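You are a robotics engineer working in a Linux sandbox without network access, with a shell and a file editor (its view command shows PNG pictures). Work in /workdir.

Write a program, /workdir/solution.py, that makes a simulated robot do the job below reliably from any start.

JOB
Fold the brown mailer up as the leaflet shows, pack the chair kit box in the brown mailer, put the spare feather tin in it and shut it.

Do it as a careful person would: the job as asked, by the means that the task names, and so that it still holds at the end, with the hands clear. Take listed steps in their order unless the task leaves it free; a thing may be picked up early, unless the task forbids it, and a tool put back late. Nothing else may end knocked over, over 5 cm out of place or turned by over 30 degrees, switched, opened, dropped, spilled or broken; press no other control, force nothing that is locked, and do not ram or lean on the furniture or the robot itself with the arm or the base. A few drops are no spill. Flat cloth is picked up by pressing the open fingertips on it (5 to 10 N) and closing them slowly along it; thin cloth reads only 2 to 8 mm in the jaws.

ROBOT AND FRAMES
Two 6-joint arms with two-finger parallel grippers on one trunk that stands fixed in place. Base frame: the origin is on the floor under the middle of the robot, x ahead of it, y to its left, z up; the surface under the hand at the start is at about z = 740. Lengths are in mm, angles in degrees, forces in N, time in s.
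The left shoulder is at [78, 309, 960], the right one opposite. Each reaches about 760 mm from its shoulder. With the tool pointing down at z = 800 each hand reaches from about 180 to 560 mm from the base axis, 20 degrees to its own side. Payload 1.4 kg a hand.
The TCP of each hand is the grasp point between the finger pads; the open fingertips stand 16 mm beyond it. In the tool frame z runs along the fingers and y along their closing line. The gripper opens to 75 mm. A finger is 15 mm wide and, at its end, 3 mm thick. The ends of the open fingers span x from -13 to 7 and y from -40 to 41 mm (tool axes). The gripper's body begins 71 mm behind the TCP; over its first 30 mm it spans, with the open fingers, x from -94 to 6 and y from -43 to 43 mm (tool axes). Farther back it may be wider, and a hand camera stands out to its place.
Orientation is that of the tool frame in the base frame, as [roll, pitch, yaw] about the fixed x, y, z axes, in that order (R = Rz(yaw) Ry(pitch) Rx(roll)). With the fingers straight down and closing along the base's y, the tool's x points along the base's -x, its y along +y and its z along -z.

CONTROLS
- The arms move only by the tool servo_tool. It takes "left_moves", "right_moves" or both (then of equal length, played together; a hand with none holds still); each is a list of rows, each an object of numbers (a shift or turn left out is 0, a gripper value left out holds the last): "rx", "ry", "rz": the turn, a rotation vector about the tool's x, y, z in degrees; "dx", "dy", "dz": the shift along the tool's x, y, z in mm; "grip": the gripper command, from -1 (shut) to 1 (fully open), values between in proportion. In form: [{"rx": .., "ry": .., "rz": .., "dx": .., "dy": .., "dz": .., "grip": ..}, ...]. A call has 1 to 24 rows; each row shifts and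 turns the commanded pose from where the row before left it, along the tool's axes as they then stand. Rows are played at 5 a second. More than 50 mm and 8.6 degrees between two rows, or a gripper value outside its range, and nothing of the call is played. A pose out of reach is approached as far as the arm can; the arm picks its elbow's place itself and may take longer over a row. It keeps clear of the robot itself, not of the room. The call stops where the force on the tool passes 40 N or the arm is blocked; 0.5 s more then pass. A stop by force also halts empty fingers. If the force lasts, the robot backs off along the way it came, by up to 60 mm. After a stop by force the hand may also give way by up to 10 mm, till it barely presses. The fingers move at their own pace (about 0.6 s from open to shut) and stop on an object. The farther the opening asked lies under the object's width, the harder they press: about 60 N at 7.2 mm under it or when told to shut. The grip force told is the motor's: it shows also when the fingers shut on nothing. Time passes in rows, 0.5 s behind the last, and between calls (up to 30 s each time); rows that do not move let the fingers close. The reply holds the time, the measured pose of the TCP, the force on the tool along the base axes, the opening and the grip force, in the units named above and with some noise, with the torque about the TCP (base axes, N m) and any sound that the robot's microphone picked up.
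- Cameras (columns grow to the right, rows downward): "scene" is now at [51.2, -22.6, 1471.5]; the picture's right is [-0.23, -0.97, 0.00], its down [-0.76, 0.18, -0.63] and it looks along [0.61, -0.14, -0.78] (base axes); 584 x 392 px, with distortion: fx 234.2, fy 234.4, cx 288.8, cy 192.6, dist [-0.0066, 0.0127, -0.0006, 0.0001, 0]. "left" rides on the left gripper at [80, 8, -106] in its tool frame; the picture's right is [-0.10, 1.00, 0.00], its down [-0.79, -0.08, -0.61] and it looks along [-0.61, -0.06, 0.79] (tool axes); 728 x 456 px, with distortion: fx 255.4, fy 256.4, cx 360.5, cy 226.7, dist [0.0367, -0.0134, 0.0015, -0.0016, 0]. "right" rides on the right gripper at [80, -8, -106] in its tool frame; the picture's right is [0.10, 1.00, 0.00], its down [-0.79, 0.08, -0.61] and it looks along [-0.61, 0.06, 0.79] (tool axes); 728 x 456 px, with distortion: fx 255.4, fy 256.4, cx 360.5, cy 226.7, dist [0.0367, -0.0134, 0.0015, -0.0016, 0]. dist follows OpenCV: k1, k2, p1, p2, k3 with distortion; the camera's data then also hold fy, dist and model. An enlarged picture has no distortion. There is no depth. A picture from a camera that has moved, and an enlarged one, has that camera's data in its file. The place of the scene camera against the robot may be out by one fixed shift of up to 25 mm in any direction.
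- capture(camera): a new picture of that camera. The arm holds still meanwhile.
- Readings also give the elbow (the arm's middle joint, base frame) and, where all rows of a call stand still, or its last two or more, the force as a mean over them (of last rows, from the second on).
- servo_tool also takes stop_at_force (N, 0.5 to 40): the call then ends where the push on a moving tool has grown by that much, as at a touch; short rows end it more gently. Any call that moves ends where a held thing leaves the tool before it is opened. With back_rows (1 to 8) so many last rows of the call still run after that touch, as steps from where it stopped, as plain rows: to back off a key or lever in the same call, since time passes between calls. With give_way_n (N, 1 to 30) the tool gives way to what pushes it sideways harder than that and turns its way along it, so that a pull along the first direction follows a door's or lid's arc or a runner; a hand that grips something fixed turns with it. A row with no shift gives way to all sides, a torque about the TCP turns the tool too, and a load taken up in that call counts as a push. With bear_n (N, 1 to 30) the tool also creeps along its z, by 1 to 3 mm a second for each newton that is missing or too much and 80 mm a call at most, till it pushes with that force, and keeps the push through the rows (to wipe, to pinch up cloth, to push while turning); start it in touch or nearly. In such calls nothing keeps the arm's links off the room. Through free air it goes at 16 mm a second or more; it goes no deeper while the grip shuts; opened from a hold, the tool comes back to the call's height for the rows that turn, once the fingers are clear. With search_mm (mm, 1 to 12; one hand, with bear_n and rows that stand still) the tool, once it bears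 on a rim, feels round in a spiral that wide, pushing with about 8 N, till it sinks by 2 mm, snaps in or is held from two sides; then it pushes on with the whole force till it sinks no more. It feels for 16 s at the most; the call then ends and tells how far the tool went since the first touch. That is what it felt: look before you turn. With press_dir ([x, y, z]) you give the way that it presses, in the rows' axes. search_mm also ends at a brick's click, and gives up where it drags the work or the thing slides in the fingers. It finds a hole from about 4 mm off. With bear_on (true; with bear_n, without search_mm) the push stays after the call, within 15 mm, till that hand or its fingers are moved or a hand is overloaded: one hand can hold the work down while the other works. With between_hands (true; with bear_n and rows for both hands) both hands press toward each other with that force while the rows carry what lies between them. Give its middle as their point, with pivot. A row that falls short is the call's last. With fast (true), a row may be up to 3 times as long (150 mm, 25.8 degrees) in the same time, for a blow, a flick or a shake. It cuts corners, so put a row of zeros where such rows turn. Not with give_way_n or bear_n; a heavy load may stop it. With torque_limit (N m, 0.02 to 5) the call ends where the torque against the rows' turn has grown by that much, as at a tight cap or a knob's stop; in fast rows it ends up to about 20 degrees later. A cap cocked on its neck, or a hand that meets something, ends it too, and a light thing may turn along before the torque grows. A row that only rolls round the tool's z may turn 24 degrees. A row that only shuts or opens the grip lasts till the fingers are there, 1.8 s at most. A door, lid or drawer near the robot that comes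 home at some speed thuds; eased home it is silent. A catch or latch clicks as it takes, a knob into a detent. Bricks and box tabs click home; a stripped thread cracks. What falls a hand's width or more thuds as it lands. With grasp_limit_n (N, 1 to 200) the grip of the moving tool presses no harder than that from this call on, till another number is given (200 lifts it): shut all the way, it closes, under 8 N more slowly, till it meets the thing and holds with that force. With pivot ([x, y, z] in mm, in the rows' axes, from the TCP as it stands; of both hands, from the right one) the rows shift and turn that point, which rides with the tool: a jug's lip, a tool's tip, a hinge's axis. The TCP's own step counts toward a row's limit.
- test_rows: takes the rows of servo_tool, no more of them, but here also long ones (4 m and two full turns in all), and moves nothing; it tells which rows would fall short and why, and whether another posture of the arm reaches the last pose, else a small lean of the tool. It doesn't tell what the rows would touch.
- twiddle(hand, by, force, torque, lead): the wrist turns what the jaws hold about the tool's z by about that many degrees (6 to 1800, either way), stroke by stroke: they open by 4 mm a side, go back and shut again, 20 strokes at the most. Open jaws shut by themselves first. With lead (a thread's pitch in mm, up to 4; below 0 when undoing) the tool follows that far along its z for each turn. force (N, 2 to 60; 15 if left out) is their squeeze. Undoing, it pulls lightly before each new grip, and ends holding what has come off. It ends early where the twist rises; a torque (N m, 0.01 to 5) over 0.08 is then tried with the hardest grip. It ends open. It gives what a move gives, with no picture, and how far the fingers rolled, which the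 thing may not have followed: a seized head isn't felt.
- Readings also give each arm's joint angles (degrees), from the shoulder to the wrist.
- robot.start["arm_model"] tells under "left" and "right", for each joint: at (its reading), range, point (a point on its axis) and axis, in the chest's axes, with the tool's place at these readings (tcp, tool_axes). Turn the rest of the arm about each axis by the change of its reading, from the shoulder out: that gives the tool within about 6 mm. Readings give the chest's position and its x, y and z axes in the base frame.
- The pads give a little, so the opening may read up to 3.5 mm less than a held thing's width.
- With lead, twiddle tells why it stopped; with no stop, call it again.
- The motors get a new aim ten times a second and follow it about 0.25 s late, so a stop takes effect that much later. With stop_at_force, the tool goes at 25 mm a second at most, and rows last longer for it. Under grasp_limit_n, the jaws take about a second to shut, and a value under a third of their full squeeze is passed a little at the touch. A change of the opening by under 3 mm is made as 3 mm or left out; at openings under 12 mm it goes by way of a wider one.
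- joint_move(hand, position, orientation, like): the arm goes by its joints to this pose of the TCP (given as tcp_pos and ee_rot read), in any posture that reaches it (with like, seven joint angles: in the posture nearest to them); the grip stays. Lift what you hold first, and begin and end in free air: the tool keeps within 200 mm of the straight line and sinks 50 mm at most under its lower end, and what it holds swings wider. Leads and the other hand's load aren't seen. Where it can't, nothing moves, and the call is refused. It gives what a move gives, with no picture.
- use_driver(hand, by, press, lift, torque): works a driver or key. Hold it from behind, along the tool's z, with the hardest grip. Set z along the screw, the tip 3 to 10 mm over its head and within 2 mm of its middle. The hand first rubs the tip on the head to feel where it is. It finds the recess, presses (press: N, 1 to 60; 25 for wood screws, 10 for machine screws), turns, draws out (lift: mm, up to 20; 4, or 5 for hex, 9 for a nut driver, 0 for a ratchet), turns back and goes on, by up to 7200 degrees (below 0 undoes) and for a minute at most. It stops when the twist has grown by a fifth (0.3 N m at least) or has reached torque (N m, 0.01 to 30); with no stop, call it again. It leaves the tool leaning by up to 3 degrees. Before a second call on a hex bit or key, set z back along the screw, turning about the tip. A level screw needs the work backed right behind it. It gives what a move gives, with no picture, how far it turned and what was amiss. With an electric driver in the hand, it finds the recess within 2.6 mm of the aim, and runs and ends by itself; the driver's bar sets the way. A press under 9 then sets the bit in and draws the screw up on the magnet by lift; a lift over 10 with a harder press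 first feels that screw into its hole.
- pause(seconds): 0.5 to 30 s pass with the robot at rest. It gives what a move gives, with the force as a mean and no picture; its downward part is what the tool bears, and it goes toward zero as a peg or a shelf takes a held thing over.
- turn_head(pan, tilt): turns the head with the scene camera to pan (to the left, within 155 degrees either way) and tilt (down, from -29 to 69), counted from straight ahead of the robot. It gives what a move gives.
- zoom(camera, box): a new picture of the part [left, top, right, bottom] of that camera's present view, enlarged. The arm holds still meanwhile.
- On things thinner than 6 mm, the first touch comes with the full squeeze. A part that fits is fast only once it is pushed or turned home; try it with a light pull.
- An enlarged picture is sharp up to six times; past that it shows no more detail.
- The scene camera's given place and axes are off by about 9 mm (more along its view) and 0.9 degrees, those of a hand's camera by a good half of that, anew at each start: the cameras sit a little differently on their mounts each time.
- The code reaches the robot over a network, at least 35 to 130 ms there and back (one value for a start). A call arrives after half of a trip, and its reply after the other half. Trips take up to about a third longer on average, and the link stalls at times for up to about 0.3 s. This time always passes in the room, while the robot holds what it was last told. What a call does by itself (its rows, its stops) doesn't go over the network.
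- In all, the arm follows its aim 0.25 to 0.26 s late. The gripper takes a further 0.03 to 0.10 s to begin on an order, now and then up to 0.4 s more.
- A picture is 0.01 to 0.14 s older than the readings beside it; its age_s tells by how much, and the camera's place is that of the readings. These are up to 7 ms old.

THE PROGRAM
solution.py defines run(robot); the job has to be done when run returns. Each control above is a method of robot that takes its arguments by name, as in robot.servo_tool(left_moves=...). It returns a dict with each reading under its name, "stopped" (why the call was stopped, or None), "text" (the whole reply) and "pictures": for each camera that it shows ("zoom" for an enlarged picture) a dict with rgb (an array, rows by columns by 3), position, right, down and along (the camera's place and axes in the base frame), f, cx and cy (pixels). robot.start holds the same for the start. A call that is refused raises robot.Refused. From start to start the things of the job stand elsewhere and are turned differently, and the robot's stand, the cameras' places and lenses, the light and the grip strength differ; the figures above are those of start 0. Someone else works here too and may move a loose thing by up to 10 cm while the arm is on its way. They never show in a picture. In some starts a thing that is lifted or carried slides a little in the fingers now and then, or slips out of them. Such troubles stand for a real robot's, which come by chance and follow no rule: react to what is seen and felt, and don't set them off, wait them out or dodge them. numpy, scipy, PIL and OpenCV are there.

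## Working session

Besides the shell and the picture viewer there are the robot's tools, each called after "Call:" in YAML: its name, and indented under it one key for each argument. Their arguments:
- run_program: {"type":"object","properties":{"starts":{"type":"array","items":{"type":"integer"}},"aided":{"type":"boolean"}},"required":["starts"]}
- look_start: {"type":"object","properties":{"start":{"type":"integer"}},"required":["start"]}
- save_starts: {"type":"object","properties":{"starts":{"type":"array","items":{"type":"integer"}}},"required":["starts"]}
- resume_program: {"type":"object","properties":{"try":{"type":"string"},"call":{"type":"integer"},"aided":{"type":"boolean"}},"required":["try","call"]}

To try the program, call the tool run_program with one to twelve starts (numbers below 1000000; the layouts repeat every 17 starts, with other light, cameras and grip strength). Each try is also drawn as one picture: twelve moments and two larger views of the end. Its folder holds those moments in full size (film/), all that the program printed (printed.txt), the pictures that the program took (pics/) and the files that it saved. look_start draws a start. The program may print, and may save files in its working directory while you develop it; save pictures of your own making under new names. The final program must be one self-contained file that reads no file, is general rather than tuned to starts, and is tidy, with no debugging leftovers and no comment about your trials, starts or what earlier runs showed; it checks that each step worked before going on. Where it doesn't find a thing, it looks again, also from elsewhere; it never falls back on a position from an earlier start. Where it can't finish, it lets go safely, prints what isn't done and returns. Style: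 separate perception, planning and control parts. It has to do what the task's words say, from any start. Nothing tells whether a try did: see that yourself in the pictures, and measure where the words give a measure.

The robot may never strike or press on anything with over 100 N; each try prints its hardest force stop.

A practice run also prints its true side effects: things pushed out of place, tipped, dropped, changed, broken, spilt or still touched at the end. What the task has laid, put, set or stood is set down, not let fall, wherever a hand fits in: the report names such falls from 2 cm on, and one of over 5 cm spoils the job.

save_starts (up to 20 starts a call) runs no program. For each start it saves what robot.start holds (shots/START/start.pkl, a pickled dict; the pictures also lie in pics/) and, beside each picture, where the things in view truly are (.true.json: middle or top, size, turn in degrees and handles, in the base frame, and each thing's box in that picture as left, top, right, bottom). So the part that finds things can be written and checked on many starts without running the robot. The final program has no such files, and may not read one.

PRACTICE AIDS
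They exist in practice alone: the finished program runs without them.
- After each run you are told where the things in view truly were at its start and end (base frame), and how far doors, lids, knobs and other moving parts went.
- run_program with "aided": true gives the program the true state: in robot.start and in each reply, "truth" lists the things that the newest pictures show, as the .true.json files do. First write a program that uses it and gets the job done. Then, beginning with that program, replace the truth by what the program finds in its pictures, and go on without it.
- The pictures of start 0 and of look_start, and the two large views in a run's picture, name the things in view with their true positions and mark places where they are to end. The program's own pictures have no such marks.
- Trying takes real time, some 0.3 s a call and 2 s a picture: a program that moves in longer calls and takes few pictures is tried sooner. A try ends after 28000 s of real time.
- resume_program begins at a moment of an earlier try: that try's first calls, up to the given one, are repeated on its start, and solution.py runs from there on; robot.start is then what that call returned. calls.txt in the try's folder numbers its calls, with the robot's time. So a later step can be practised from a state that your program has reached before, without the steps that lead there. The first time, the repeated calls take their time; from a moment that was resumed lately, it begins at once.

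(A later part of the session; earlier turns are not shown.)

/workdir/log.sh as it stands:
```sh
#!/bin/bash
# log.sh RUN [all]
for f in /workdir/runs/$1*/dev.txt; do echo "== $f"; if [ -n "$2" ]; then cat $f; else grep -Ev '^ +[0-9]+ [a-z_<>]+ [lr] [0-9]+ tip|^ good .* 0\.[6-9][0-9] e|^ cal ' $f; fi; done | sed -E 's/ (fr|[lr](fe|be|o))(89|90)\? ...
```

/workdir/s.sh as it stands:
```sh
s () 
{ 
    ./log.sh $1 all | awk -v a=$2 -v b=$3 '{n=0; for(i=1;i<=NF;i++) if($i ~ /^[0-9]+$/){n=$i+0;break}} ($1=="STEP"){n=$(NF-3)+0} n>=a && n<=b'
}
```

```bash
cd /workdir; cat src/b_see.py
```

```text
# ======================================================================================
# Perception
# ======================================================================================

def camera_pose(picture):
    return np.array(picture['position'], float), Rotation.from_matrix(
        np.array([picture['right'], picture['down'], picture['along']], float).T).as_matrix()


class View:
    """A picture together with the pose of its camera in the world."""

    def __init__(self, picture, pose):
        self.picture, self.pose = picture, pose
        self.rgb = np.asarray(picture['rgb'], np.float32)[..., :3] + 4
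        self.pale = np.log(cv2.GaussianBlur(self.rgb[..., 2], (0, 0), 0.7))

    def project(self, points, pose=None):
        """Pixels of world points; those that the lens cannot show land far outside the picture."""
        p, R = pose or self.pose
        lens, local = self.picture, (points - p) @ R
        depth = np.maximum(local[..., 2], 1e-3)
        x, y = local[..., 0] / depth, local[..., 1] / depth
        k1, k2, p1, p2, k3 = lens.get('dist', [0] * 5)
        r2 = np.minimum(x * x + y * y, 3.3)
        scale = 1 + k1 * r2 + k2 * r2 ** 2 + k3 * r2 ** 3
        column = lens['cx'] + lens['f'] * (x * scale + 2 * p1 * x * y + p2 * (r2 + 2 * x * x))
        row = lens['cy'] + lens.get('fy', lens['f']) * (y * scale + 2 * p2 * x * y + p1 * (r2 + 2 * y * y))
        return np.clip(np.stack([column, row], -1), -5000, 5000)

    def shows(self, pixels, border=0):
        return ((pixels >= border) & (pixels <= np.array(self.rgb.shape[1::-1]) - 1 - border)).all(-1)

    def read(self, layer, points):
        return sample(layer, self.project(points))

    def balance(self, table_points):
        """Takes the table's colour for neutral grey and derives the layers that the searches use."""
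        colours = self.read(self.rgb, table_points).reshape(-1, 3)
        colours = colours[np.isfinite(colours[:, 0]) & (colours.mean(1) > 45)]
        if len(colours) < 20:
            raise Trouble('the picture shows too little of the table')
        warmth = np.log(colours[:, 0] / colours[:, 2])
        colours = colours[warmth < np.percentile(warmth, 15) + 0.12]
        rgb = self.rgb / np.median(colours[colours.mean(1) >= np.percentile(colours.mean(1), 40)], 0)
        soft = np.log(cv2.GaussianBlur(rgb, (0, 0), 0.7))
        self.light, self.redness = rgb.mean(2), rgb[..., 0] - rgb[..., 2]
        self.brown = (soft[..., 0] - soft[..., 2]) / 0.6
        return self


def sample(layer, pixels):
    """Bilinear lookup that gives NaN outside the picture."""
    flat = np.asarray(pixels, np.float32).reshape(-1, 2)
    padded = np.vstack([flat, np.zeros((-len(flat) % 256, 2), np.float32)]).reshape(-1, 256, 2)
    values = cv2.remap(layer, padded, None, cv2.INTER_LINEAR, borderValue=(np.nan,) * 4)
    return values.reshape((-1,) + layer.shape[2:])[:len(flat)].reshape(pixels.shape[:-1] + layer.shape[2:])


def grid(xs, ys, z):
    return np.stack(np.broadcast_arrays(np.asarray(xs, float)[:, None], np.asarray(ys, float)[None], z), -1)


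TABLE_MIDDLE = grid(np.arange(290, 620, 12), np.arange(-500, 400, 12), TABLE_Z)


def best_match(plan, xs, ys, pattern, yaws):
    """The spot (x, y, yaw) at which a pattern of (u, v) fits a plan view best, and its share of a full fit."""
    cell, best = xs[1] - xs[0], (None, -np.inf)
    weights, reach = pattern
    n = int(reach / cell)
    offsets = grid(np.arange(-n, n + 1) * cell, np.arange(-n, n + 1) * cell, 0)
    plan = np.pad(np.nan_to_num(plan).astype(np.float32), n)
    for yaw in yaws:
        template = weights(offsets @ rot(Z, yaw)).astype(np.float32)
        fit = cv2.matchTemplate(plan, template, cv2.TM_CCORR) / np.abs(template).sum()
        i, j = np.unravel_index(fit.argmax(), fit.shape)
        if fit[i, j] > best[1]:
            best = vec(xs[i], ys[j], yaw), fit[i, j]
    return best


# ---------------------------------------------------------------- the flat blank

def blank_pattern():
    outside = outline_distances(BLANK_OUTLINE)
    inside = ndimage.distance_transform_edt(outside == 0)
    bands = ((inside > 0) & (inside < 26)) * 1.0 - ((outside > 0) & (outside < 22))
    return (lambda p: ndimage.map_coordinates(bands, [p[..., 1] + 300, p[..., 0] + 180], order=1)), 310


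BLANK_PATTERN = blank_pattern()
BLANK_EDGE = edge_samples(BLANK_OUTLINE, 5, 9)


def spot_blank(view, near=None):
    """A rough spot of the flat blank: anywhere on the table, or near where it is expected."""
    xs, ys, yaws = np.arange(60, 860, 4.), np.arange(-760, 560, 4.), np.arange(-180, 180, 3)
    if near is not None:
        xs, ys = near[0] + np.arange(-400, 400, 4.), near[1] + np.arange(-400, 400, 4.)
        yaws = near[2] + np.arange(-12, 13, 2)
    points = grid(xs, ys, TABLE_Z + CARD)
    plan = (np.clip(view.read(view.brown, points), 0, 1) * 2 - 1) * (view.read(view.light, points) > 0.35)
    return best_match(plan, xs, ys, BLANK_PATTERN, yaws)


def card_edges(view, pixels, across, reach):
    """Searches across an expected outline for the step from card to table, to a fraction of a pixel."""
    offsets, k = np.arange(-reach - 4, reach + 4.01, 0.5), 6
    lines = pixels[:, None] + across[:, None] * offsets[:, None]
    red, light = sample(view.redness, lines), sample(view.light, lines)
    share = red / (light + 0.05)
    plausible = (share[:, :-2 * k] > 0.25) & (np.abs(share[:, 2 * k:]) < 0.18) & (light[:, 2 * k:] > 0.5 * light[:, :-2 * k])
    step = np.nan_to_num(plausible * (red[:, k - 2:-k - 2] - red[:, k + 2:2 - k]) / (light[:, :-2 * k] + 0.05))
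    line, at = np.arange(len(pixels)), np.argmax(step * (1 - 0.5 * np.abs(offsets[k:-k]) / (reach + 1)), 1)
    profile = red[line[:, None], at[:, None] + np.arange(2 * k + 1)]
    covered = np.clip((profile - profile[:, -1:]) / (profile[:, :1] - profile[:, -1:] + 1e-6), 0, 1).sum(1)
    found = offsets[at] + 0.5 * (covered - 0.5)
    return (step[line, at] > 0.08) & np.isfinite(found), np.nan_to_num(found)


def nudged(pose, change):
    return pose[0] + change[:3], from_rvec(change[3:]) @ pose[1]


def camera_from_blank(view, spot):
    """The camera's pose given the blank's spot, and the weights of its six values (mm and degrees)."""
    points, normals = apply(on_table(spot), BLANK_EDGE[0] + CARD * Z), BLANK_EDGE[1] @ rot(Z, spot[2]).T
    pose = view.pose
    for reach in (18, 10, 6, 4, 3):
        pixels = view.project(points, pose)
        along = view.project(points + np.cross(Z, normals), pose) - pixels
        across = np.c_[-along[:, 1], along[:, 0]] / (norm(along)[:, None] + 1e-9)
        good, found = card_edges(view, pixels, across, reach)
        if good.sum() < 50:
            raise Trouble('too little of the blank is in view')
        seen = pixels + across * found[:, None]

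        def misfit(change):
            return np.r_[((view.project(points[good], nudged(pose, change)) - seen[good]) * across[good]).sum(1),
                         change * 0.005 * reach]
        fit = least_squares(misfit, np.zeros(6), loss='cauchy', f_scale=max(0.5, reach / 6))
        pose = nudged(pose, fit.x)
    if np.median(np.abs(fit.fun)) > 0.5:
        raise Trouble('the outline does not fit the picture')
    covariance = np.linalg.inv(fit.jac.T @ fit.jac) * 0.8 ** 2 + np.diag([0.35] * 3 + [0.1] * 3) ** 2
    return pose, np.linalg.cholesky(np.linalg.inv(covariance)).T


Sighting = namedtuple('Sighting', 'q mount pose weights')


def fit_calibration(hand, sightings):
    """The calibration that explains where the hand's camera was seen to be, and the misfit of each sighting."""
    q, mount = np.array([s.q for s in sightings]), sightings[0].mount
    p, R = (np.array([s.pose[i] for s in sightings]) for i in (0, 1))
    weights = np.array([s.weights for s in sightings])

    def model(x):
        return Calibration(hand, Calibration.USUAL + x.reshape(5, 6) * Calibration.SPREAD)

    def misfit(x):
        seen = model(x).camera(q, mount)
        return np.r_[turn(weights, np.c_[seen[0] - p, rvec(seen[1] @ tr(R))]).ravel(), x]
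    fit = least_squares(misfit, least_squares(misfit, np.zeros(30)).x, loss='soft_l1', f_scale=2)
    return model(fit.x), np.sqrt(np.mean(fit.fun[:-30].reshape(-1, 6) ** 2, 1))


# ---------------------------------------------------------------- the leaflet, the table and the goods

TABLE_SIZE = vec(540, 1100)
LEAFLET_UP = vec(sind(30), 0, cosd(30))


def leaflet_pattern():
    """Points on and around the leaflet, from the middle of its foot, and whether they are light or dark."""
    def printed(ups, lefts):
        return [up * LEAFLET_UP + left * Y for up in ups for left in lefts]
    light = printed([7, 95, 181, 266], np.arange(-200, 201, 25)) + printed(np.arange(20, 290, 20), [-204, -65, 68, 202]) \
        + printed([285], np.arange(-200, -40, 20))
    dark = printed([45, 60, 130, 150, 218, 236], [-148, -134, -120, -14, 0, 14, 120, 134, 148]) \
        + printed([24, 70], np.arange(-190, -75, 14)) + printed([32, 46, 60], [-192, -78]) \
        + [vec(-8, left, 0) for left in np.arange(-200, 201, 20)]
    return np.array(light + dark), np.r_[np.full(len(light), 1 / len(light)), np.full(len(dark), -1 / len(dark))]


def spot_leaflet(view):
    points, weights = leaflet_pattern()
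    layer, best = np.log(cv2.GaussianBlur(view.light, (0, 0), 0.8)), vec(520, 250, 0)
    for reach, step in (((200, 230, 16), (8, 8, 4)), ((10, 10, 4), (2, 2, 1))):
        spots = best + mesh(*(np.arange(-r, r + 1, s) for r, s in zip(reach, step)))
        values = view.read(layer, apply(on_table(spots), points))
        fit = np.nan_to_num((values @ weights) / (values.std(1) + 0.05))
        best = spots[fit.argmax()]
    return best, fit.max()


def spot_table(view, blank, leaflet):
    """The table top's corner that is nearest and farthest to the right; the table stands square to the robot."""
    xs, ys = np.arange(0, 1000, 5.), np.arange(-1000, 800, 5.)
    points = grid(xs, ys, TABLE_Z)
    grey = np.nan_to_num(np.sign(np.minimum(0.2 - np.abs(view.read(view.brown, points)), view.read(view.light, points) - 0.4)))
    behind = apply(inverse(on_table(leaflet)), points)
    grey[(behind[..., 0] > 0) & (behind[..., 1] > -230) | (points[..., 0] < 210)] = 0
    grey[card_gap(stacked(panel_poses({})), apply(inverse(on_table(blank)), points.reshape(-1, 3))).reshape(grey.shape) < 10] = 0
    fit = cv2.matchTemplate(grey.astype(np.float32), np.ones((TABLE_SIZE // 5).astype(int), np.float32), cv2.TM_CCORR)
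    i, j = np.unravel_index(fit.argmax(), fit.shape)
    return vec(xs[i], ys[j])


SIZES = {'kit': KIT_SIZE, 'tin': TIN_SIZE}
LABELS = {'kit': edge_samples(mirrored([(-49, 19.5), (49, 19.5)]), 11),
          'tin': edge_samples([(20.5 * cosd(a), 20.5 * sind(a)) for a in range(0, 360, 18)], 11)}


def spot_good(view, name, area, floor=0.0, ignore=None):
    """The spot of the kit box or the tin within an area (two corners), by the cream label on its top, and how well it fits."""
    (points, normals), yaws = LABELS[name], np.arange(-90, 90, 5) if name == 'kit' else np.zeros(1)
    for cell, gap in ((2.5, 3.5), (0.5, 1.5)):
        n, best = int(62 / cell), (-np.inf, None)
        xs, ys = (np.arange(low - n * cell, high + n * cell, cell) for low, high in zip(*area))
        places = grid(xs, ys, TABLE_Z + floor + SIZES[name][2])
        plan = np.where(ignore(places) if ignore else False, np.nan, view.read(view.pale, places))
        windows = np.lib.stride_tricks.sliding_window_view(plan, (len(xs) - 2 * n, len(ys) - 2 * n))
        for yaw in yaws:
            inner, outer = (np.round((points + k * normals) @ rot(Z, yaw).T / cell).astype(int).T + n for k in (-gap, gap))
            contrast = np.nan_to_num(windows[inner[0], inner[1]] - windows[outer[0], outer[1]])
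            fit = np.sort(np.tanh(contrast / 0.4), 0)[:len(points) * 2 // 3].mean(0)
            i, j = np.unravel_index(fit.argmax(), fit.shape)
            if fit[i, j] > best[0]:
                best = fit[i, j], vec(xs[n + i], ys[n + j], yaw)
        fit, spot = best
        area, yaws = (spot[:2] - 5, spot[:2] + 5), spot[2] + (np.arange(-5, 6) if name == 'kit' else np.zeros(1))
    return spot, fit


# ---------------------------------------------------------------- the mailer while it is folded

def card_samples():
    """Points on the rim of both faces of every panel: panel, place, outward normal and the crease they lie on."""
    names, rows = list(PANELS), []
    for index, (name, panel) in enumerate(PANELS.items()):
        for point, normal in zip(*edge_samples(panel.outline, 8, 5)):
            crease = -1
            for other, part in PANELS.items():
                if part.parent and name in (other, part.parent) and abs((point - part.hinge) @ np.cross(part.axis, Z)) < 0.2:
                    crease = names.index(other)
            rows += [(index, point + depth * Z, normal, crease) for depth in (0, CARD)]
    return [np.array(column) for column in zip(*rows)]


CARD_SAMPLES = card_samples()
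DIRECTIONS = 12


class Evidence:
    """What one picture says for or against a guess at the mailer's place and hinge angles."""

    def __init__(self, view, hiding, table_corner):
        height, width = view.light.shape
        self.view, self.clear = view, np.ones((height, width), np.float32)
        for points, radii in hiding:
            depths = (points - view.pose[0]) @ view.pose[1][:, 2]
            for pixel, depth, radius in zip(view.project(points), depths, radii):
                if depth > 45:
                    cv2.circle(self.clear, (int(pixel[0]), int(pixel[1])), int((radius + 9) * view.picture['f'] / depth), 0, -1)
        self.table = np.clip(1.5 - 3 * view.brown, 0, 1) * np.clip(view.light * 5 - 1.5, 0, 1)
        self.card = np.clip(3 * view.brown - 1, 0, 1)
        # The floor is as brown as the card, so only brown that lies over the table counts against an outline.
        top = view.project(mesh(*zip(table_corner + 10, table_corner + TABLE_SIZE - 10), [TABLE_Z])[[0, 1, 3, 2]])
        self.stray_card = self.card * cv2.fillPoly(np.zeros((height, width), np.uint8), [top.astype(np.int32)], 1)
        layers = cv2.GaussianBlur(np.dstack([np.log(view.light), 0.3 * view.brown]), (0, 0), 0.8)
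        dy, dx = np.gradient(layers, axis=(0, 1))
        pixels, ridges = np.float32(np.mgrid[:height, :width][::-1].transpose(1, 2, 0)), []
        for angle in np.arange(DIRECTIONS) * 180 / DIRECTIONS:
            c, s = np.float32(cosd(angle)), np.float32(sind(angle))
            across, along = norm(dx * c + dy * s), norm(dy * c - dx * s)
            beside = [cv2.remap(across, pixels + np.float32([k * c, k * s]), None, cv2.INTER_LINEAR) for k in (-1, 1)]
            ridges.append((across >= np.maximum(*beside)) * (along < 0.5 * across) * across ** 2 / (across ** 2 + 0.025 ** 2))
        self.ridges = {blur: np.array([np.minimum(cv2.GaussianBlur(r, (0, 0), blur) * 2.5 * blur, 1) for r in ridges])
                       for blur in (2.5, 1.1)}

    def rim(self, spot, angles):
        """The rim samples in the mailer's frame for a batch of guesses, and how each should look."""
        panel, local, outward, crease = CARD_SAMPLES
        count = max([np.size(a) for a in angles.values()] + [1])
        poses = panel_poses({name: np.broadcast_to(angles.get(name, 0), count) for name in PANELS})
        p = np.stack([np.broadcast_to(pose[0], (count, 3)) for pose in poses.values()], 1).astype(np.float32)
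        R = np.stack([np.broadcast_to(pose[1], (count, 3, 3)) for pose in poses.values()], 1).astype(np.float32)
        eye = apply(inverse(on_table(spot)), self.view.pose[0][None])[0].astype(np.float32)
        points, out = p[:, panel] + turn(R[:, panel], np.float32(local)), turn(R[:, panel], np.float32(outward))
        face = R[..., 2][:, panel] * np.float32(np.sign(local[:, 2:] - CARD / 2))
        face_seen, cut_seen = ((eye - points) * face).sum(-1) > 0, ((eye - points) * out).sum(-1) > 0
        bend = np.stack([np.broadcast_to(np.abs(angles.get(name, 0)), count) for name in PANELS], 1)[:, crease]
        weight = (face_seen | cut_seen) * np.where(crease < 0, 1, np.clip(bend / 40 - 0.4, 0, 1))
        own_eye = turn(tr(R), eye - p)[:, :, None]
        ray = (points[:, None] - p[:, :, None]) @ R - own_eye
        t = (CARD / 2 - own_eye[..., 2]) / (ray[..., 2] + 1e-6)
        miss = beside_outline(own_eye[..., :2] + t[..., None] * ray[..., :2])
        other = np.arange(len(PANELS))[:, None] != panel
        weight = weight * ~(other & (miss < 0.5) & (t > 0) & (t < 1)).any(1)
        backed = (other & (miss < 3.5) & (t > 0)).any(1) | (crease >= 0) & face_seen
        rim = face_seen != cut_seen
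        return points, np.cross(face, out), np.where(face_seen[..., None], out, face), weight, rim, backed

    def support(self, place, samples, blur):
        """How well the picture bears out these samples with the mailer at that pose, and the most that it could."""
        points, tangent, away, weight, rim, backed = samples
        pixels, along, outward = (self.view.project(apply(place, points + d)) for d in (0, tangent, away))
        along = along - pixels
        length = norm(along) + 1e-6
        across = np.stack([-along[..., 1], along[..., 0]], -1) / length[..., None]
        across = across * np.sign(((outward - pixels) * across).sum(-1))[..., None]
        direction = np.round(np.arctan2(across[..., 1], across[..., 0]) * DIRECTIONS / np.pi).astype(int) % DIRECTIONS
        ridges, height = self.ridges[blur], len(self.clear)
        edge = sample(ridges.reshape(-1, ridges.shape[2]), pixels + direction[..., None] * [0, height])
        inside, outside = (pixels + k * (blur + 1.4) * across for k in (-1, 1))
        table_out = sample(self.table, outside)
        score = np.where(rim, 1, 0.4) * (edge - 0.3) - sample(self.table, inside) \
            + np.where(rim & ~backed, table_out * sample(self.card, inside) - 0.6 * sample(self.stray_card, outside), -0.5 * table_out * ~rim)
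        weight = weight * sample(self.clear, pixels) * np.minimum(length / np.median(length), 1)
        return np.nansum(score * weight, -1), np.nansum((np.where(rim, 0.7, 0.28) + (rim & ~backed)) * weight, -1)


Track = namedtuple('Track', 'score fit spot angles')


def track_mailer(picture, spot, angles, loose, slack):
    """Refines the mailer's spot (within slack: mm, degrees) and the loose hinges (name: degrees either way)."""
    first_spot, first, angles = spot, dict(angles), dict(angles)

    def slide(reach, step, blur):
        spots = spot + mesh(*(np.arange(-np.ceil(r / s), np.ceil(r / s) + 1) * s for r, s in zip(reach, step)))
        samples = picture.rim(spot, angles)
        keep = np.flatnonzero(samples[3][0] > 0)[::min(1 + len(spots) // 700, 6)]
        samples = [a[0, keep] for a in samples]
        score = np.concatenate([picture.support(on_table(part), samples, blur)[0] for part in np.array_split(spots, 1 + len(spots) // 500)])
        return spots[np.argmax(score - (((spots - first_spot) / [slack[0], slack[0], slack[1]]) ** 2).sum(1))]

    def unlikelihood(guess):
        return 3 * sum(((guess.get(name, 0) - first.get(name, 0)) / loose[name]) ** 2 for name in loose)

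    def swing(mix, offsets, blur):
        guesses = {name: angles.get(name, 0) + mix.get(name, 0) * offsets for name in PANELS}
        score = picture.support(on_table(spot), picture.rim(spot, guesses), blur)[0] - unlikelihood(guesses)
        best = np.argmax(np.where(np.minimum(guesses['front'], guesses['back']) < -3, -np.inf, score))
        angles.update({name: guesses[name][best] for name in mix})

    mixes = [{name: 1} for name in PANELS if name in loose]
    mixes += [{parent: 1, child: ratio} for parent, child, ratio in (('back', 'lid', -1.4), ('back', 'lid', -1), ('lid', 'tuck', -1))
              if parent in loose and child in loose]
    coarse = np.clip(slack[0] / 12, 3, 11)
    spot = slide((slack[0], slack[0], slack[1]), (coarse, coarse, coarse / 2), 2.5)
    for blur, share in ((2.5, 1), (2.5, 0.5), (1.1, 0.8), (1.1, 0)):
        for mix in mixes:
            name = next(iter(mix))
            step = {'back': 0.4, 'lid': 0.5}.get(name, 1) * blur * len(mix)
            n = max(4, int(loose[name] * share / step))
            swing(mix, np.arange(-n, n + 1) * step, blur)
        spot = slide(vec(2, 2, 1) * (blur - 0.3), vec(1, 1, 0.4) * (blur - 0.3), blur)
    (score,), (most,) = picture.support(on_table(spot), picture.rim(spot, angles), 1.1)
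    return Track(score - unlikelihood(angles), score / (most + 20), spot, angles)
```

```bash
cd /workdir/work; cat ed.py; cat load.py; cat sweep.sh; cat mock.py | head -120
```

```text
def sub(f,a,b,n=1):
    f='/workdir/src/'+f;s=open(f).read();assert s.count(a)>=1,('missing',a[:60]);assert n==0 or s.count(a)==1,('many',a[:60]);open(f,'w').write(s.replace(a,b))
import sys,pickle,glob,time,warnings,json
warnings.simplefilter('ignore')
for f in sorted(glob.glob('/workdir/src/[a-e]_*.py')): exec(compile(open(f).read(),f,'exec'))
np.set_printoptions(precision=1,suppress=True,linewidth=190)
def saveims(ims,cols=3,name='/workdir/work/m1.png'):
    h=max(i.shape[0] for i in ims);w=max(i.shape[1] for i in ims)
    ims=[np.pad(np.clip(np.nan_to_num(i),0,255).astype(np.uint8),((0,h-i.shape[0]),(0,w-i.shape[1]),(0,0))) for i in ims];ims+=[ims[0]*0]*(-len(ims)%cols)
    cv2.imwrite(name,np.vstack([np.hstack(ims[i:i+cols]) for i in range(0,len(ims),cols)])[...,::-1])
def pname(n):
    w=n.replace('brown mailer','').split();s={'left':1,'right':-1}.get(w[0]);r=' '.join(w[1:] if s else w)
    r={'front wall':'front','back wall':'back','tuck flap':'tuck','outer wall':'outer','wall top':'top','inner wall':'inner','lid wing':'wing'}.get(r,r)
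    return (r,s) if s else r
def tangles(truth): return {pname(t['name']):t['now'] for t in truth if 'now' in t}
def short(n): return n if isinstance(n,str) else 'rl'[n[1]>0]+''.join(w[0] for w in n[0].split())
def overlay(ev,spot,angles):
    im=ev.view.rgb*(.6+.4*ev.clear[...,None]);s=ev.rim(spot,angles);px=ev.view.project(apply(on_table(spot),s[0][0]))
    for p,w,r,b in zip(px,s[3][0],s[4][0],s[5][0]):
        if w>0 and r and ev.view.shows(p): im[int(round(p[1])),int(round(p[0]))]=(0,255,255) if b else (255,0,0)
    return im
def state(run,call=None):
    S=pickle.load(open(glob.glob('/workdir/runs/%s*/states.pkl'%run)[0],'rb'));S=S[call or max(S)]
    cal={h:Calibration(h,v) if v is not None else Calibration(h) for h,v in S['cal'].items()};room=Room(*S['room'][:2]);room.goods=S['room'][2]
    return S,Planner(cal,room)
#!/bin/bash
cd /workdir/work; export OMP_NUM_THREADS=1 OPENBLAS_NUM_THREADS=1
timeout 560 python mock.py $1 > m_a.txt 2>&1 &
timeout 560 python mock.py $2 > m_b.txt 2>&1; wait; cat m_a.txt m_b.txt | sed -E 's/T C\[ 372 -135 2\]/W/g; s/ 10 11 T C\[355 -90 31\] 12 13 T C\[352 -68 17\] 14 T 15/ ../; s/ 0 1 2 2 2 2 3//; s/ 5 T C\[ 361 -131 -3\] 6 7/ 567/' | sed -E "s/array//g; s/\{.card.: .([3-9]).*/c\1/" | cut -c1-260
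import pickle,sys,time,traceback
exec(open('/workdir/work/final_copy.py').read())
np.set_printoptions(precision=0,suppress=True,linewidth=180)
exec(open('/workdir/work/lay.py').read())
import os
OFF=vec(*map(float,os.environ.get('OFF','0 0').split()))
class Ref(Exception): pass
class Mock:
    Refused=Ref
    def __init__(s,start):
        s.start=start;s.pose={h:(vec(*start[h+'_tcp_pos']),Rotation.from_euler('xyz',start[h+'_ee_rot'],degrees=True).as_matrix()) for h in SIDE};s.w={h:75 for h in SIDE};s.t=0;s.n=0
    def reply(s):
        r=dict(text='',stopped=None);s.n+=1
        for h in SIDE: r[h+'_tcp_pos']=s.pose[h][0];r[h+'_ee_rot']=Rotation.from_matrix(s.pose[h][1]).as_euler('xyz',degrees=True);r[h+'_width']=s.w[h]
        return r
    def joint_move(s,**k): raise Ref()
    def pause(s,seconds): s.t+=seconds;return s.reply()
    def servo_tool(s,**k):
        for h in SIDE:
            for r in k.get(h+'_moves',[]):
                d,rv=vec(r['dx'],r['dy'],r['dz']),vec(r['rx'],r['ry'],r['rz'])
                assert norm(d)<=50 and norm(rv)<=8.6,(norm(d),norm(rv))
                p,R=s.pose[h];s.pose[h]=p+R@d,R@from_rvec(rv);s.w[h]=(r['grip']+1)*37.5;s.t+=.2
                q=solve(h,s.pose[h]);m=joint_margin(q);g=trunk_gap(h,q,s.w[h])
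                if any(f.name=='transfer' for f in traceback.extract_stack()) and h=='left':
                    e=JOB.eyes;pts,rad=arm_shape(h,JOB.rig.calibrations[h].posture(q),max(s.w[h],45),True);loc=apply(inverse(on_table(e.spot)),pts)
                    c=(card_gap(stacked(panel_poses(e.angles)),loc)-rad)[loc[:,2]>12].min()+9*(s.pose[h][0][2]<775)
                    if c<BAD.get('card',(6,))[0]: BAD['card']=(round(c),chain(inverse(on_table(e.spot)),s.pose[h])[0].round())
                if m<0 or g<-3:
                    fr=[f.name for f in traceback.extract_stack() if f.name not in('play','move','grip','move_hold','travel','go','go_to','servo_tool')][-1]
                    BAD[fr,h]=np.minimum(BAD.get((fr,h),[99,99]),[m,g])
        s.t+=.6;return s.reply()
_grip=Rig.grip
def grip(s,hand,openings,**k):
    w=_grip(s,hand,openings,**k);who=traceback.extract_stack()[-2].name
    s.clicks+=who=='fold_side'
    if openings[-1]==0: return {'crack_front_wall':62,'take':3,'fold_tuck':3,'pick_up':44.5}.get(who,w)
    return w
Rig.grip=grip
REST={'front':None}
def look(s,loose=None,guesses=({},),reach=12,**k):
    s.angles={**s.angles,**guesses[0]};s.robot.t+=1
    who=traceback.extract_stack()[-2].name
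    if who=='fold_back_wall': s.angles.update(back=93,front=60)
Eyes.look=look
def goods(s,names):
    for n in names:
        spot=s.room.goods[n];u,v,_=s.in_mailer(spot)
        if is_locked(s.angles,1) and abs(u)<45 and abs(v)<90: s.packed[n]=s.in_mailer(spot);del s.room.goods[n]
    return []
Eyes.look_at_goods=goods
Eyes.hand_view=lambda s,h:(None,None)
Eyes.good_near=lambda s,v,n,p,r: vec(*p[:2],s.good_place(n)[1])
def calibrate(s,h):
    for q in s.planner.viewpoints(h,s.eyes.mounts[h],s.eyes.spot,s.random)[:SIGHTINGS]: s.go(h,q,75)
    s.park(h);v=Calibration.USUAL+0;v[4,:2]=OFF;s.rig.calibrations[h]=Calibration(h,v)
Hands.calibrate=calibrate
for _n in ('take','carry','set_aside'):
    def _wrap(f,n):
        def g(s,*a):
            r=f(s,*a);OUT.append({'take':'T','carry':'C%s'%(np.array(a[0]).round() if n=='carry' else ''),'set_aside':'ASIDE-%s%s'%(a[0],[v[:2] for v in s.eyes.room.goods.values()] if n=='set_aside' else '')}[n]);return r
        return g
    setattr(Hands,_n,_wrap(getattr(Hands,_n),_n))
def go(i,tweak=None):
    global BAD,OUT,JOB
    BAD={};OUT=[];L=LAY[i];r=Mock(pickle.load(open('/workdir/shots/%d/start.pkl'%i,'rb')));JOB=job=Job(r);t0=time.time()
    for h in SIDE: job.rig.stow(h)
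    e=job.eyes;e.spot=np.array(L['spot'] if 'spot' in L else L['blank'],float);e.room=planner(i).room;job.hands=Hands(job.rig,e)
    if tweak: tweak(job)
    o=vec(*OFF,0);e.spot=e.spot+o;e.room.table=e.room.table+OFF;e.room.leaflet=e.room.leaflet+o;e.room.goods={n:g+o for n,g in e.room.goods.items()}
    titles=[s.title for s in job.steps()]
    def attempt(st):
        OUT.append(str(titles.index(st.title)));job.tries[st.title]+=1;st.action()
    job.attempt=attempt
    try: job.work()
    except Trouble as t: OUT.append('TROUBLE %s %s'%(t,[f.name for f in traceback.extract_tb(t.__traceback__)][3:]))
    print(i,re.sub(r'\.(?=[ \]])','',re.sub(' +',' ',' '.join(OUT))),'| todo',len(job.todo()),'t=%.0f n=%d cpu %.0f'%(r.t,r.n,time.time()-t0),BAD or '',flush=True)
if __name__=='__main__':
    for i in map(int,sys.argv[1:]): go(i)
```

```bash
cd /workdir; . s.sh; s 112_start64 55 135 | cut -c1-170 | head -90
```

```text
 56 calibrate r 32 tip [46 -148 155] lead [0 -1 2] 0.2 F [2 -7 -1] w 75.1
 58 calibrate r 9 tip [102 66 127] lead [3 -1 3] 0.6 F [1 -0 -1] w 75.1
 60 park r 16 tip [-404 -168 239] lead [-0 1 2] 0.3 F [-0 -3 1] w 75.1
 look 61 0.72:248 [361 -107 48] e[-0 -0 0] 
STEP 2 fold the front wall up call 61 t=82.1 real 103 
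 62 approach l 21 tip [-1 0 35] lead [1 -0 -2] 0.3 F [1 -1 0] w 75.1
 look 63 0.63:124 [359 -105 48] e[0.8 -0 0 ] 
 65 place_blank l 30 tip [-63 28 59] lead [-1 -2 4] 0.4 F [-1 0 -2] w 75.1
 look 66 0.53:68 [318 -122 48] e[0.4 -0.6 -0.1] 
 67 park l 21 tip [413 515 242] lead [-1 -1 2] 0.0 F [-1 -0 -2] w 75.1
 68 approach r 9 tip [-85 -60 43] lead [-1 -0 -2] 0.3 F [1 -2 2] w 69.9
 look 69 0.76:171 [317 -122 48] e[-0.4 -0.6 -0.1] 
 70 crack_front_wall r 10 tip [-86 -60 3] lead [-30 12 -21] 6.5 F [1 -1 20] w 69.9
 71 crack_front_wall r 6 tip [-86 -59 3] lead [-30 11 -21] 6.6 F [0 -2 20] w 62.1
 72 crack_front_wall r 2 tip [-86 -59 3] lead [-30 11 -21] 6.6 F [1 -1 21] w 62.1
 73 crack_front_wall r 8 tip [-81 -59 15] lead [13 -7 -32] 4.0 F [-5 -0 19] w 62.1
 75 crack_front_wall r 2 tip [-83 -59 17] lead [16 -7 -33] 4.6 F [-2 -1 19] w 69.1
 76 crack_front_wall r 3 tip [-87 -58 9] lead [2 -2 1] 0.6 F [3 -2 -3] w 69.9
 77 crack_front_wall r 7 tip [-86 -60 3] lead [-30 12 -21] 6.6 F [-0 -2 21] w 69.9
 78 crack_front_wall r 6 tip [-86 -59 3] lead [-30 11 -21] 6.5 F [-1 -1 20] w 62.4
 79 crack_front_wall r 2 tip [-86 -59 3] lead [-30 11 -21] 6.5 F [-0 -2 22] w 62.4
 80 crack_front_wall r 13 tip [-77 -59 21] lead [25 -10 -45] 7.2 F [-2 -1 18] w 61.0
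 82 crack_front_wall r 2 tip [-80 -59 23] lead [28 -10 -47] 8.4 F [-1 -1 18] w 69.1
 83 crack_front_wall r 5 tip [-87 -58 8] lead [2 -2 2] 0.5 F [3 -2 -2] w 69.9
 84 crack_front_wall r 2 tip [-87 -59 70] lead [1 -1 2] 0.5 F [-0 0 -2] w 69.9
 look 85 0.72:166/0.71:162 [317 -123 48] e[0.6 -1.4 -0.1] fr23(19)
STEP 2 fold the front wall up call 85 t=142.0 real 161 
 86 approach r 1 tip [-81 -60 76] lead [1 -0 -1] 0.4 F [-1 -0 -1] w 75.1
 look 87 0.72:176 [317 -122 48] e[0.6 -0.8 -0.1] fr23(19)
 88 roll_front_wall r 21 tip [-71 -59 22] lead [26 -9 -45] 7.6 F [-3 -0 17] w 59.4
 90 roll_front_wall r 16 tip [-80 -59 90] lead [0 -1 0] 0.4 F [5 -4 -1] w 75.1
 look 91 0.71:176/0.72:178 [320 -120 48] e[0.6 -1.6 0.2] fr28(25)
STEP 2 fold the front wall up call 91 t=158.1 real 182 
 92 approach r 1 tip [-77 -35 76] lead [-0 0 -1] 0.3 F [1 -1 1] w 75.1
 look 93 0.72:170 [320 -120 48] e[0.6 -1.6 0.2] fr28(25)
 94 roll_front_wall r 21 tip [-67 -35 21] lead [27 -8 -45] 8.0 F [3 -2 15] w 58.1
 96 roll_front_wall r 17 tip [-77 -35 90] lead [-0 -0 0] 0.2 F [5 -1 -1] w 75.1
 look 97 0.73:178/0.73:178 [324 -115 48] e[1.4 -0.4 0.5] fr31
STEP 2 fold the front wall up call 97 t=174.1 real 197 
 98 approach r 1 tip [-77 -35 77] lead [2 -0 -2] 0.3 F [-3 0 0] w 75.1
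 look 99 0.72:176 [324 -115 48] e[1.4 -0.4 0.5] fr31
 100 roll_front_wall r 22 tip [-65 -36 21] lead [27 -8 -47] 7.6 F [-3 -0 8] w 56.7
 102 roll_front_wall r 17 tip [-76 -34 90] lead [-0 -1 -0] 0.2 F [3 -2 -1] w 74.8
 look 103 0.74:183/0.73:181 [329 -109 49] e[0.9 -0.4 -0.1] fr33
STEP 2 fold the front wall up call 103 t=190.1 real 211 
 104 approach r 2 tip [-74 -60 79] lead [-0 -0 -3] 0.4 F [1 -1 -0] w 74.8
 look 105 0.73:182 [329 -109 49] e[0.9 -0.6 -0.1] fr33
 106 roll_front_wall r 22 tip [-63 -59 21] lead [24 -2 -46] 6.9 F [2 -3 15] w 55.6
 108 roll_front_wall r 18 tip [-74 -60 91] lead [0 -0 0] 0.2 F [3 -1 0] w 74.8
 look 109 0.74:188/0.75:191 [332 -103 49] e[-0.1 -0.6 0.4] fr36(34)
STEP 2 fold the front wall up call 109 t=206.5 real 228 
 110 approach r 1 tip [-74 -60 78] lead [1 -0 -2] 0.1 F [-3 1 1] w 74.8
 look 111 0.74:187 [332 -104 49] e[0.7 -1.4 0.4] fr36(34)
 112 roll_front_wall r 23 tip [-61 -59 21] lead [23 -2 -48] 6.8 F [-5 0 18] w 55.9
 114 roll_front_wall r 18 tip [-72 -60 91] lead [-0 0 0] 0.5 F [-2 3 -1] w 75.1
 look 115 0.75:194/0.75:195 [336 -97 50] e[0.5 -1 0.4] fr36
STEP 2 fold the front wall up call 115 t=222.8 real 245 
 set_aside 115 tin
 116 park r 9 tip [-403 -178 244] lead [1 -1 1] 0.4 F [1 1 -2] w 75.1
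 look 117 0.75:245 [336 -97 50] e[0.5 -1 0.4] fr37
 good 118 kit [378 289 -68] 0.92 e[0.8 -0.2 -0.8]
 good 118 tin [323 176 0] 0.84 e[-0.3 -1.4 -0 ]
 119 pick_up l 16 tip [322 213 77] lead [1 2 -1] 0.5 F [1 -3 0] w 75.1
 good 120 kit [378 288 -68] 0.93 e[0.8 -0.7 -0.8]
 121 pick_up l 5 tip [322 214 8] lead [0 0 -2] 0.3 F [-1 1 2] w 75.1
 122 pick_up l 6 tip [321 215 5] lead [1 -1 1] 0.2 F [1 0 1] w 44.8
 123 transfer l 10 tip [329 253 24] lead [1 2 -2] 0.3 F [-1 2 1] w 44.8
 124 transfer l 4 tip [329 253 5] lead [1 1 -1] 0.1 F [-1 0 1] w 44.8
 125 transfer l 3 tip [329 254 5] lead [1 1 -1] 0.1 F [-1 -0 0] w 54.8
 126 transfer l 6 tip [310 256 87] lead [0 -1 2] 0.2 F [0 2 -1] w 54.8
 127 park l 16 tip [402 493 242] lead [1 1 2] 0.4 F [2 -0 -1] w 54.8
 look 128 0.76:246 [336 -97 50] e[0.5 -1 0.4] fr37
 good 129 kit [353 318 -68] 0.93 e[0.6 -0.8 0.2]
 good 129 tin [323 176 0] 0.84 e[-0.3 -1.4 -0 ]
 set_aside 129 tin
 130 pick_up l 11 tip [201 183 77] lead [0 2 -1] 0.3 F [-1 1 2] w 74.8
 good 131 tin [323 176 0] 0.82 e[-0.3 -1.4 -0 ]
 132 pick_up l 5 tip [201 182 7] lead [-0 2 -1] 0.3 F [-1 2 3] w 74.8
 133 pick_up l 6 tip [200 184 6] lead [1 1 0] 0.3 F [0 -1 -0] w 44.3
 134 transfer l 11 tip [190 233 23] lead [0 3 -1] 0.6 F [-0 -1 0] w 44.3
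 135 transfer l 4 tip [190 233 6] lead [1 2 -2] 0.6 F [2 0 3] w 44.3
```

```bash
cd /workdir; for r in 112_start52 112_start54 112_start55 112_start56 112_start62 112_start64 112_start65 112_start66 109_start41 109_start42 109_start43 109_start44 109_start46 109_start51; do echo "== $r"; awk '/^STEP 2/{p=1} /^STEP 3/{exit} p' runs/$r*/dev.txt | awk '/roll_front_wall/ && $5>=19 && /lead \[-?[0-9]+ -?[0-9]+ -[2-9][0-9]/ {printf "  %s %s %s %s %s w%s F%s %s %s\n",$2,$4,$7,$8,$9,$NF,$(NF-4),$(NF-3),$(NF-2)} /look/ && /\// {print "      ",$2,$4,$5,$6,$NF}' | paste -sd' ' | sed 's/  */ /g' | cut -c1-520; done
```

```text
== 112_start52
 79 [457 -188 -66] fr18 roll_front_wall 22 -60 20] lead w59.3 F[-1 0 19] 85 [458 -191 -65] fr26 roll_front_wall 22 -59 21] lead w55.4 F[-3 -2 19] 91 [459 -193 -65] fr33 roll_front_wall 22 -61 18] lead w51.1 F[-2 -1 18] 97 [459 -193 -65] fr46 roll_front_wall 28 -61 7] lead w2.8 F[-4 -5 18] 105 [459 -194 -65] fr73
== 112_start54
 84 [334 -172 5] fr21 roll_front_wall 26 61 20] lead w59.0 F[-2 2 19] 91 [335 -172 5] fr29 roll_front_wall 26 60 19] lead w55.2 F[3 -4 19] 98 [339 -171 4] fr35 roll_front_wall 26 61 15] lead w47.5 F[-0 -0 19] 105 [339 -171 5] fr48 roll_front_wall 32 60 3] lead w3.8 F[0 -4 17] 119 [343 -170 5] fr72
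== 112_start55
 80 [349 -188 -21] fr20 roll_front_wall 22 36 19] lead w59.3 F[3 5 15] 86 [353 -191 -22] fr26 roll_front_wall 22 36 18] lead w57.6 F[-5 -0 16] 92 [356 -192 -22] fr30 roll_front_wall 21 -34 17] lead w53.6 F[-3 -0 15] 98 [359 -193 -22] fr40 roll_front_wall 31 -34 5] lead w2.7 F[-3 1 14] 106 [360 -195 -22] fr72
== 112_start56
 82 [319 -87 -14] fr21 87 [323 -87 -15] fr23 90 [323 -87 -15] fr23? roll_front_wall 23 35 17] lead w59.1 F[-3 -0 16] 97 [326 -88 -15] fr28 roll_front_wall 23 37 16] lead w56.8 F[-1 2 16] 103 [330 -90 -15] fr32 roll_front_wall 23 35 16] lead w54.7 F[-4 -1 17] 109 [336 -93 -16] fr33 roll_front_wall 23 36 14] lead w51.3 F[-1 0 16] 115 [335 -93 -16] fr46 roll_front_wall 30 33 1] lead w5.7 F[0 3 14] 123 [341 -96 -16] fr69
== 112_start62
 91 [313 -352 3] fr20 roll_front_wall 21 -61 21] lead w59.0 F[-4 -0 14] 97 [315 -352 3] fr25 roll_front_wall 21 -62 20] lead w58.0 F[-6 1 15] 103 [316 -352 4] fr32 roll_front_wall 21 -62 18] lead w50.8 F[-4 0 14] 109 [318 -352 4] fr41 roll_front_wall 31 -61 5] lead w2.7 F[-5 0 14] 117 [322 -350 4] fr71
== 112_start64
 85 [317 -123 48] fr23(19) roll_front_wall 21 -59 22] lead w59.4 F[-3 -0 17] 91 [320 -120 48] fr28(25) roll_front_wall 21 -35 21] lead w58.1 F[3 -2 15] 97 [324 -115 48] fr31 roll_front_wall 22 -36 21] lead w56.7 F[-3 -0 8] 103 [329 -109 49] fr33 roll_front_wall 22 -59 21] lead w55.6 F[2 -3 15] 109 [332 -103 49] fr36(34) roll_front_wall 23 -59 21] lead w55.9 F[-5 0 18] 115 [336 -97 50] fr36 145 [343 -89 50] fr38 149 [341 -89 50] fr39 roll_front_wall 32 -59 19] lead w47.0 F[-4 -1 20] 165 [306 -102 51] lfe0(-23)
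== 112_start65
 81 [323 -98 -5] fr19 roll_front_wall 22 60 20] lead w59.5 F[-6 -3 19] 87 [327 -99 -6] fr27 roll_front_wall 22 62 19] lead w57.1 F[-5 -2 19] 93 [333 -101 -6] fr31 roll_front_wall 22 36 17] lead w52.0 F[-4 -1 18] 99 [333 -101 -6] fr46 roll_front_wall 29 35 6] lead w4.5 F[-6 -3 16] 107 [334 -102 -6] fr73
== 112_start66
 87 [297 -254 25] fr21(17) roll_front_wall 20 -62 22] lead w59.8 F[1 -4 14] 93 [299 -254 25] fr27(25) roll_front_wall 20 -63 21] lead w57.5 F[-6 2 15] 99 [303 -252 25] fr31 roll_front_wall 21 -62 19] lead w55.7 F[-3 -0 16] 105 [309 -248 26] fr34 roll_front_wall 21 -63 20] lead w56.8 F[-1 -2 12] 111 [315 -244 27] fr34 roll_front_wall 21 -62 17] lead w51.1 F[-4 0 16] 121 [307 -242 27] fr48 roll_front_wall 26 -62 6] lead w6.2 F[-0 -4 9] 129 [307 -240 27] fr74
== 109_start41
 81 [405 -100 1] fr8 99 [404 -101 1] fr23 roll_front_wall 26 -60 19] lead w57.8 F[-2 -2 17] 106 [408 -101 1] fr29 roll_front_wall 26 -59 16] lead w52.1 F[-1 -1 17] 113 [407 -102 1] fr45 roll_front_wall 34 -60 4] lead w2.4 F[2 -0 15] 121 [408 -102 1] fr70
== 109_start42
 88 [405 -218 34] fr9 106 [403 -219 34] fr23(20) 111 [408 -216 34] fr23 114 [408 -215 34] fr23 roll_front_wall 26 36 19] lead w57.6 F[-0 0 16] 122 [411 -214 34] fr29 roll_front_wall 26 35 18] lead w52.6 F[-0 -0 14] 129 [410 -214 34] fr45 roll_front_wall 33 34 6] lead w9.8 F[-1 1 14] 137 [413 -211 33] fr69
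== 109_start43
 117 [453 -174 -9] fr3(0) 120 [453 -174 -9] fr4? 139 [453 -170 -10] fr5(0) 157 [453 -169 -10] fr3(0) 171 [429 -169 -13] fr63(3) 174 [427 -168 -13] fr4? 193 [426 -168 -13] fr19 roll_front_wall 26 -61 22] lead w59.1 F[-2 -2 16] 200 [426 -168 -13] fr28 roll_front_wall 26 -60 19] lead w52.1 F[-3 -1 17] 207 [427 -168 -13] fr41 roll_front_wall 36 -59 7] lead w2.3 F[5 -1 15] 215 [427 -168 -13] fr63(73)
== 109_start44
 82 [381 -292 14] fr18 87 [385 -291 14] fr20 90 [385 -291 14] fr20 roll_front_wall 26 -36 19] lead w58.4 F[-2 3 17] 98 [388 -291 14] fr28 roll_front_wall 26 -36 17] lead w53.2 F[0 1 15] 105 [388 -290 14] fr41 110 [396 -289 15] fr42 113 [396 -289 15] fr42 roll_front_wall 35 -36 5] lead w9.8 F[3 -0 13] 122 [399 -288 15] fr71
== 109_start46
 83 [332 -241 -1] fr5(0) 86 [332 -241 -1] fr4(0) 105 [329 -240 -1] fr22(17) roll_front_wall 23 62 21] lead w59.4 F[-1 1 16] 111 [332 -242 -1] fr28 roll_front_wall 23 61 20] lead w54.4 F[-2 1 14] 117 [332 -242 -1] fr35 roll_front_wall 23 63 18] lead w47.9 F[-1 1 14] 123 [334 -242 -1] fr44 roll_front_wall 32 62 7] lead w2.5 F[1 2 14] 131 [334 -245 -1] fr67(70)
== 109_start51
 80 [417 -188 -10] fr9 83 [417 -188 -10] fr9 102 [418 -188 -10] fr24 roll_front_wall 25 -60 22] lead w56.6 F[-1 -2 16] 109 [418 -187 -10] fr31 114 [426 -185 -10] fr32 117 [426 -185 -10] fr32 roll_front_wall 26 -35 20] lead w49.8 F[2 -1 16] 125 [426 -185 -10] fr45 130 [440 -184 -10] fr44 133 [440 -184 -10] fr45? roll_front_wall 33 -36 9] lead w2.3 F[-2 -1 17] 142 [444 -186 -12] fr73
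```

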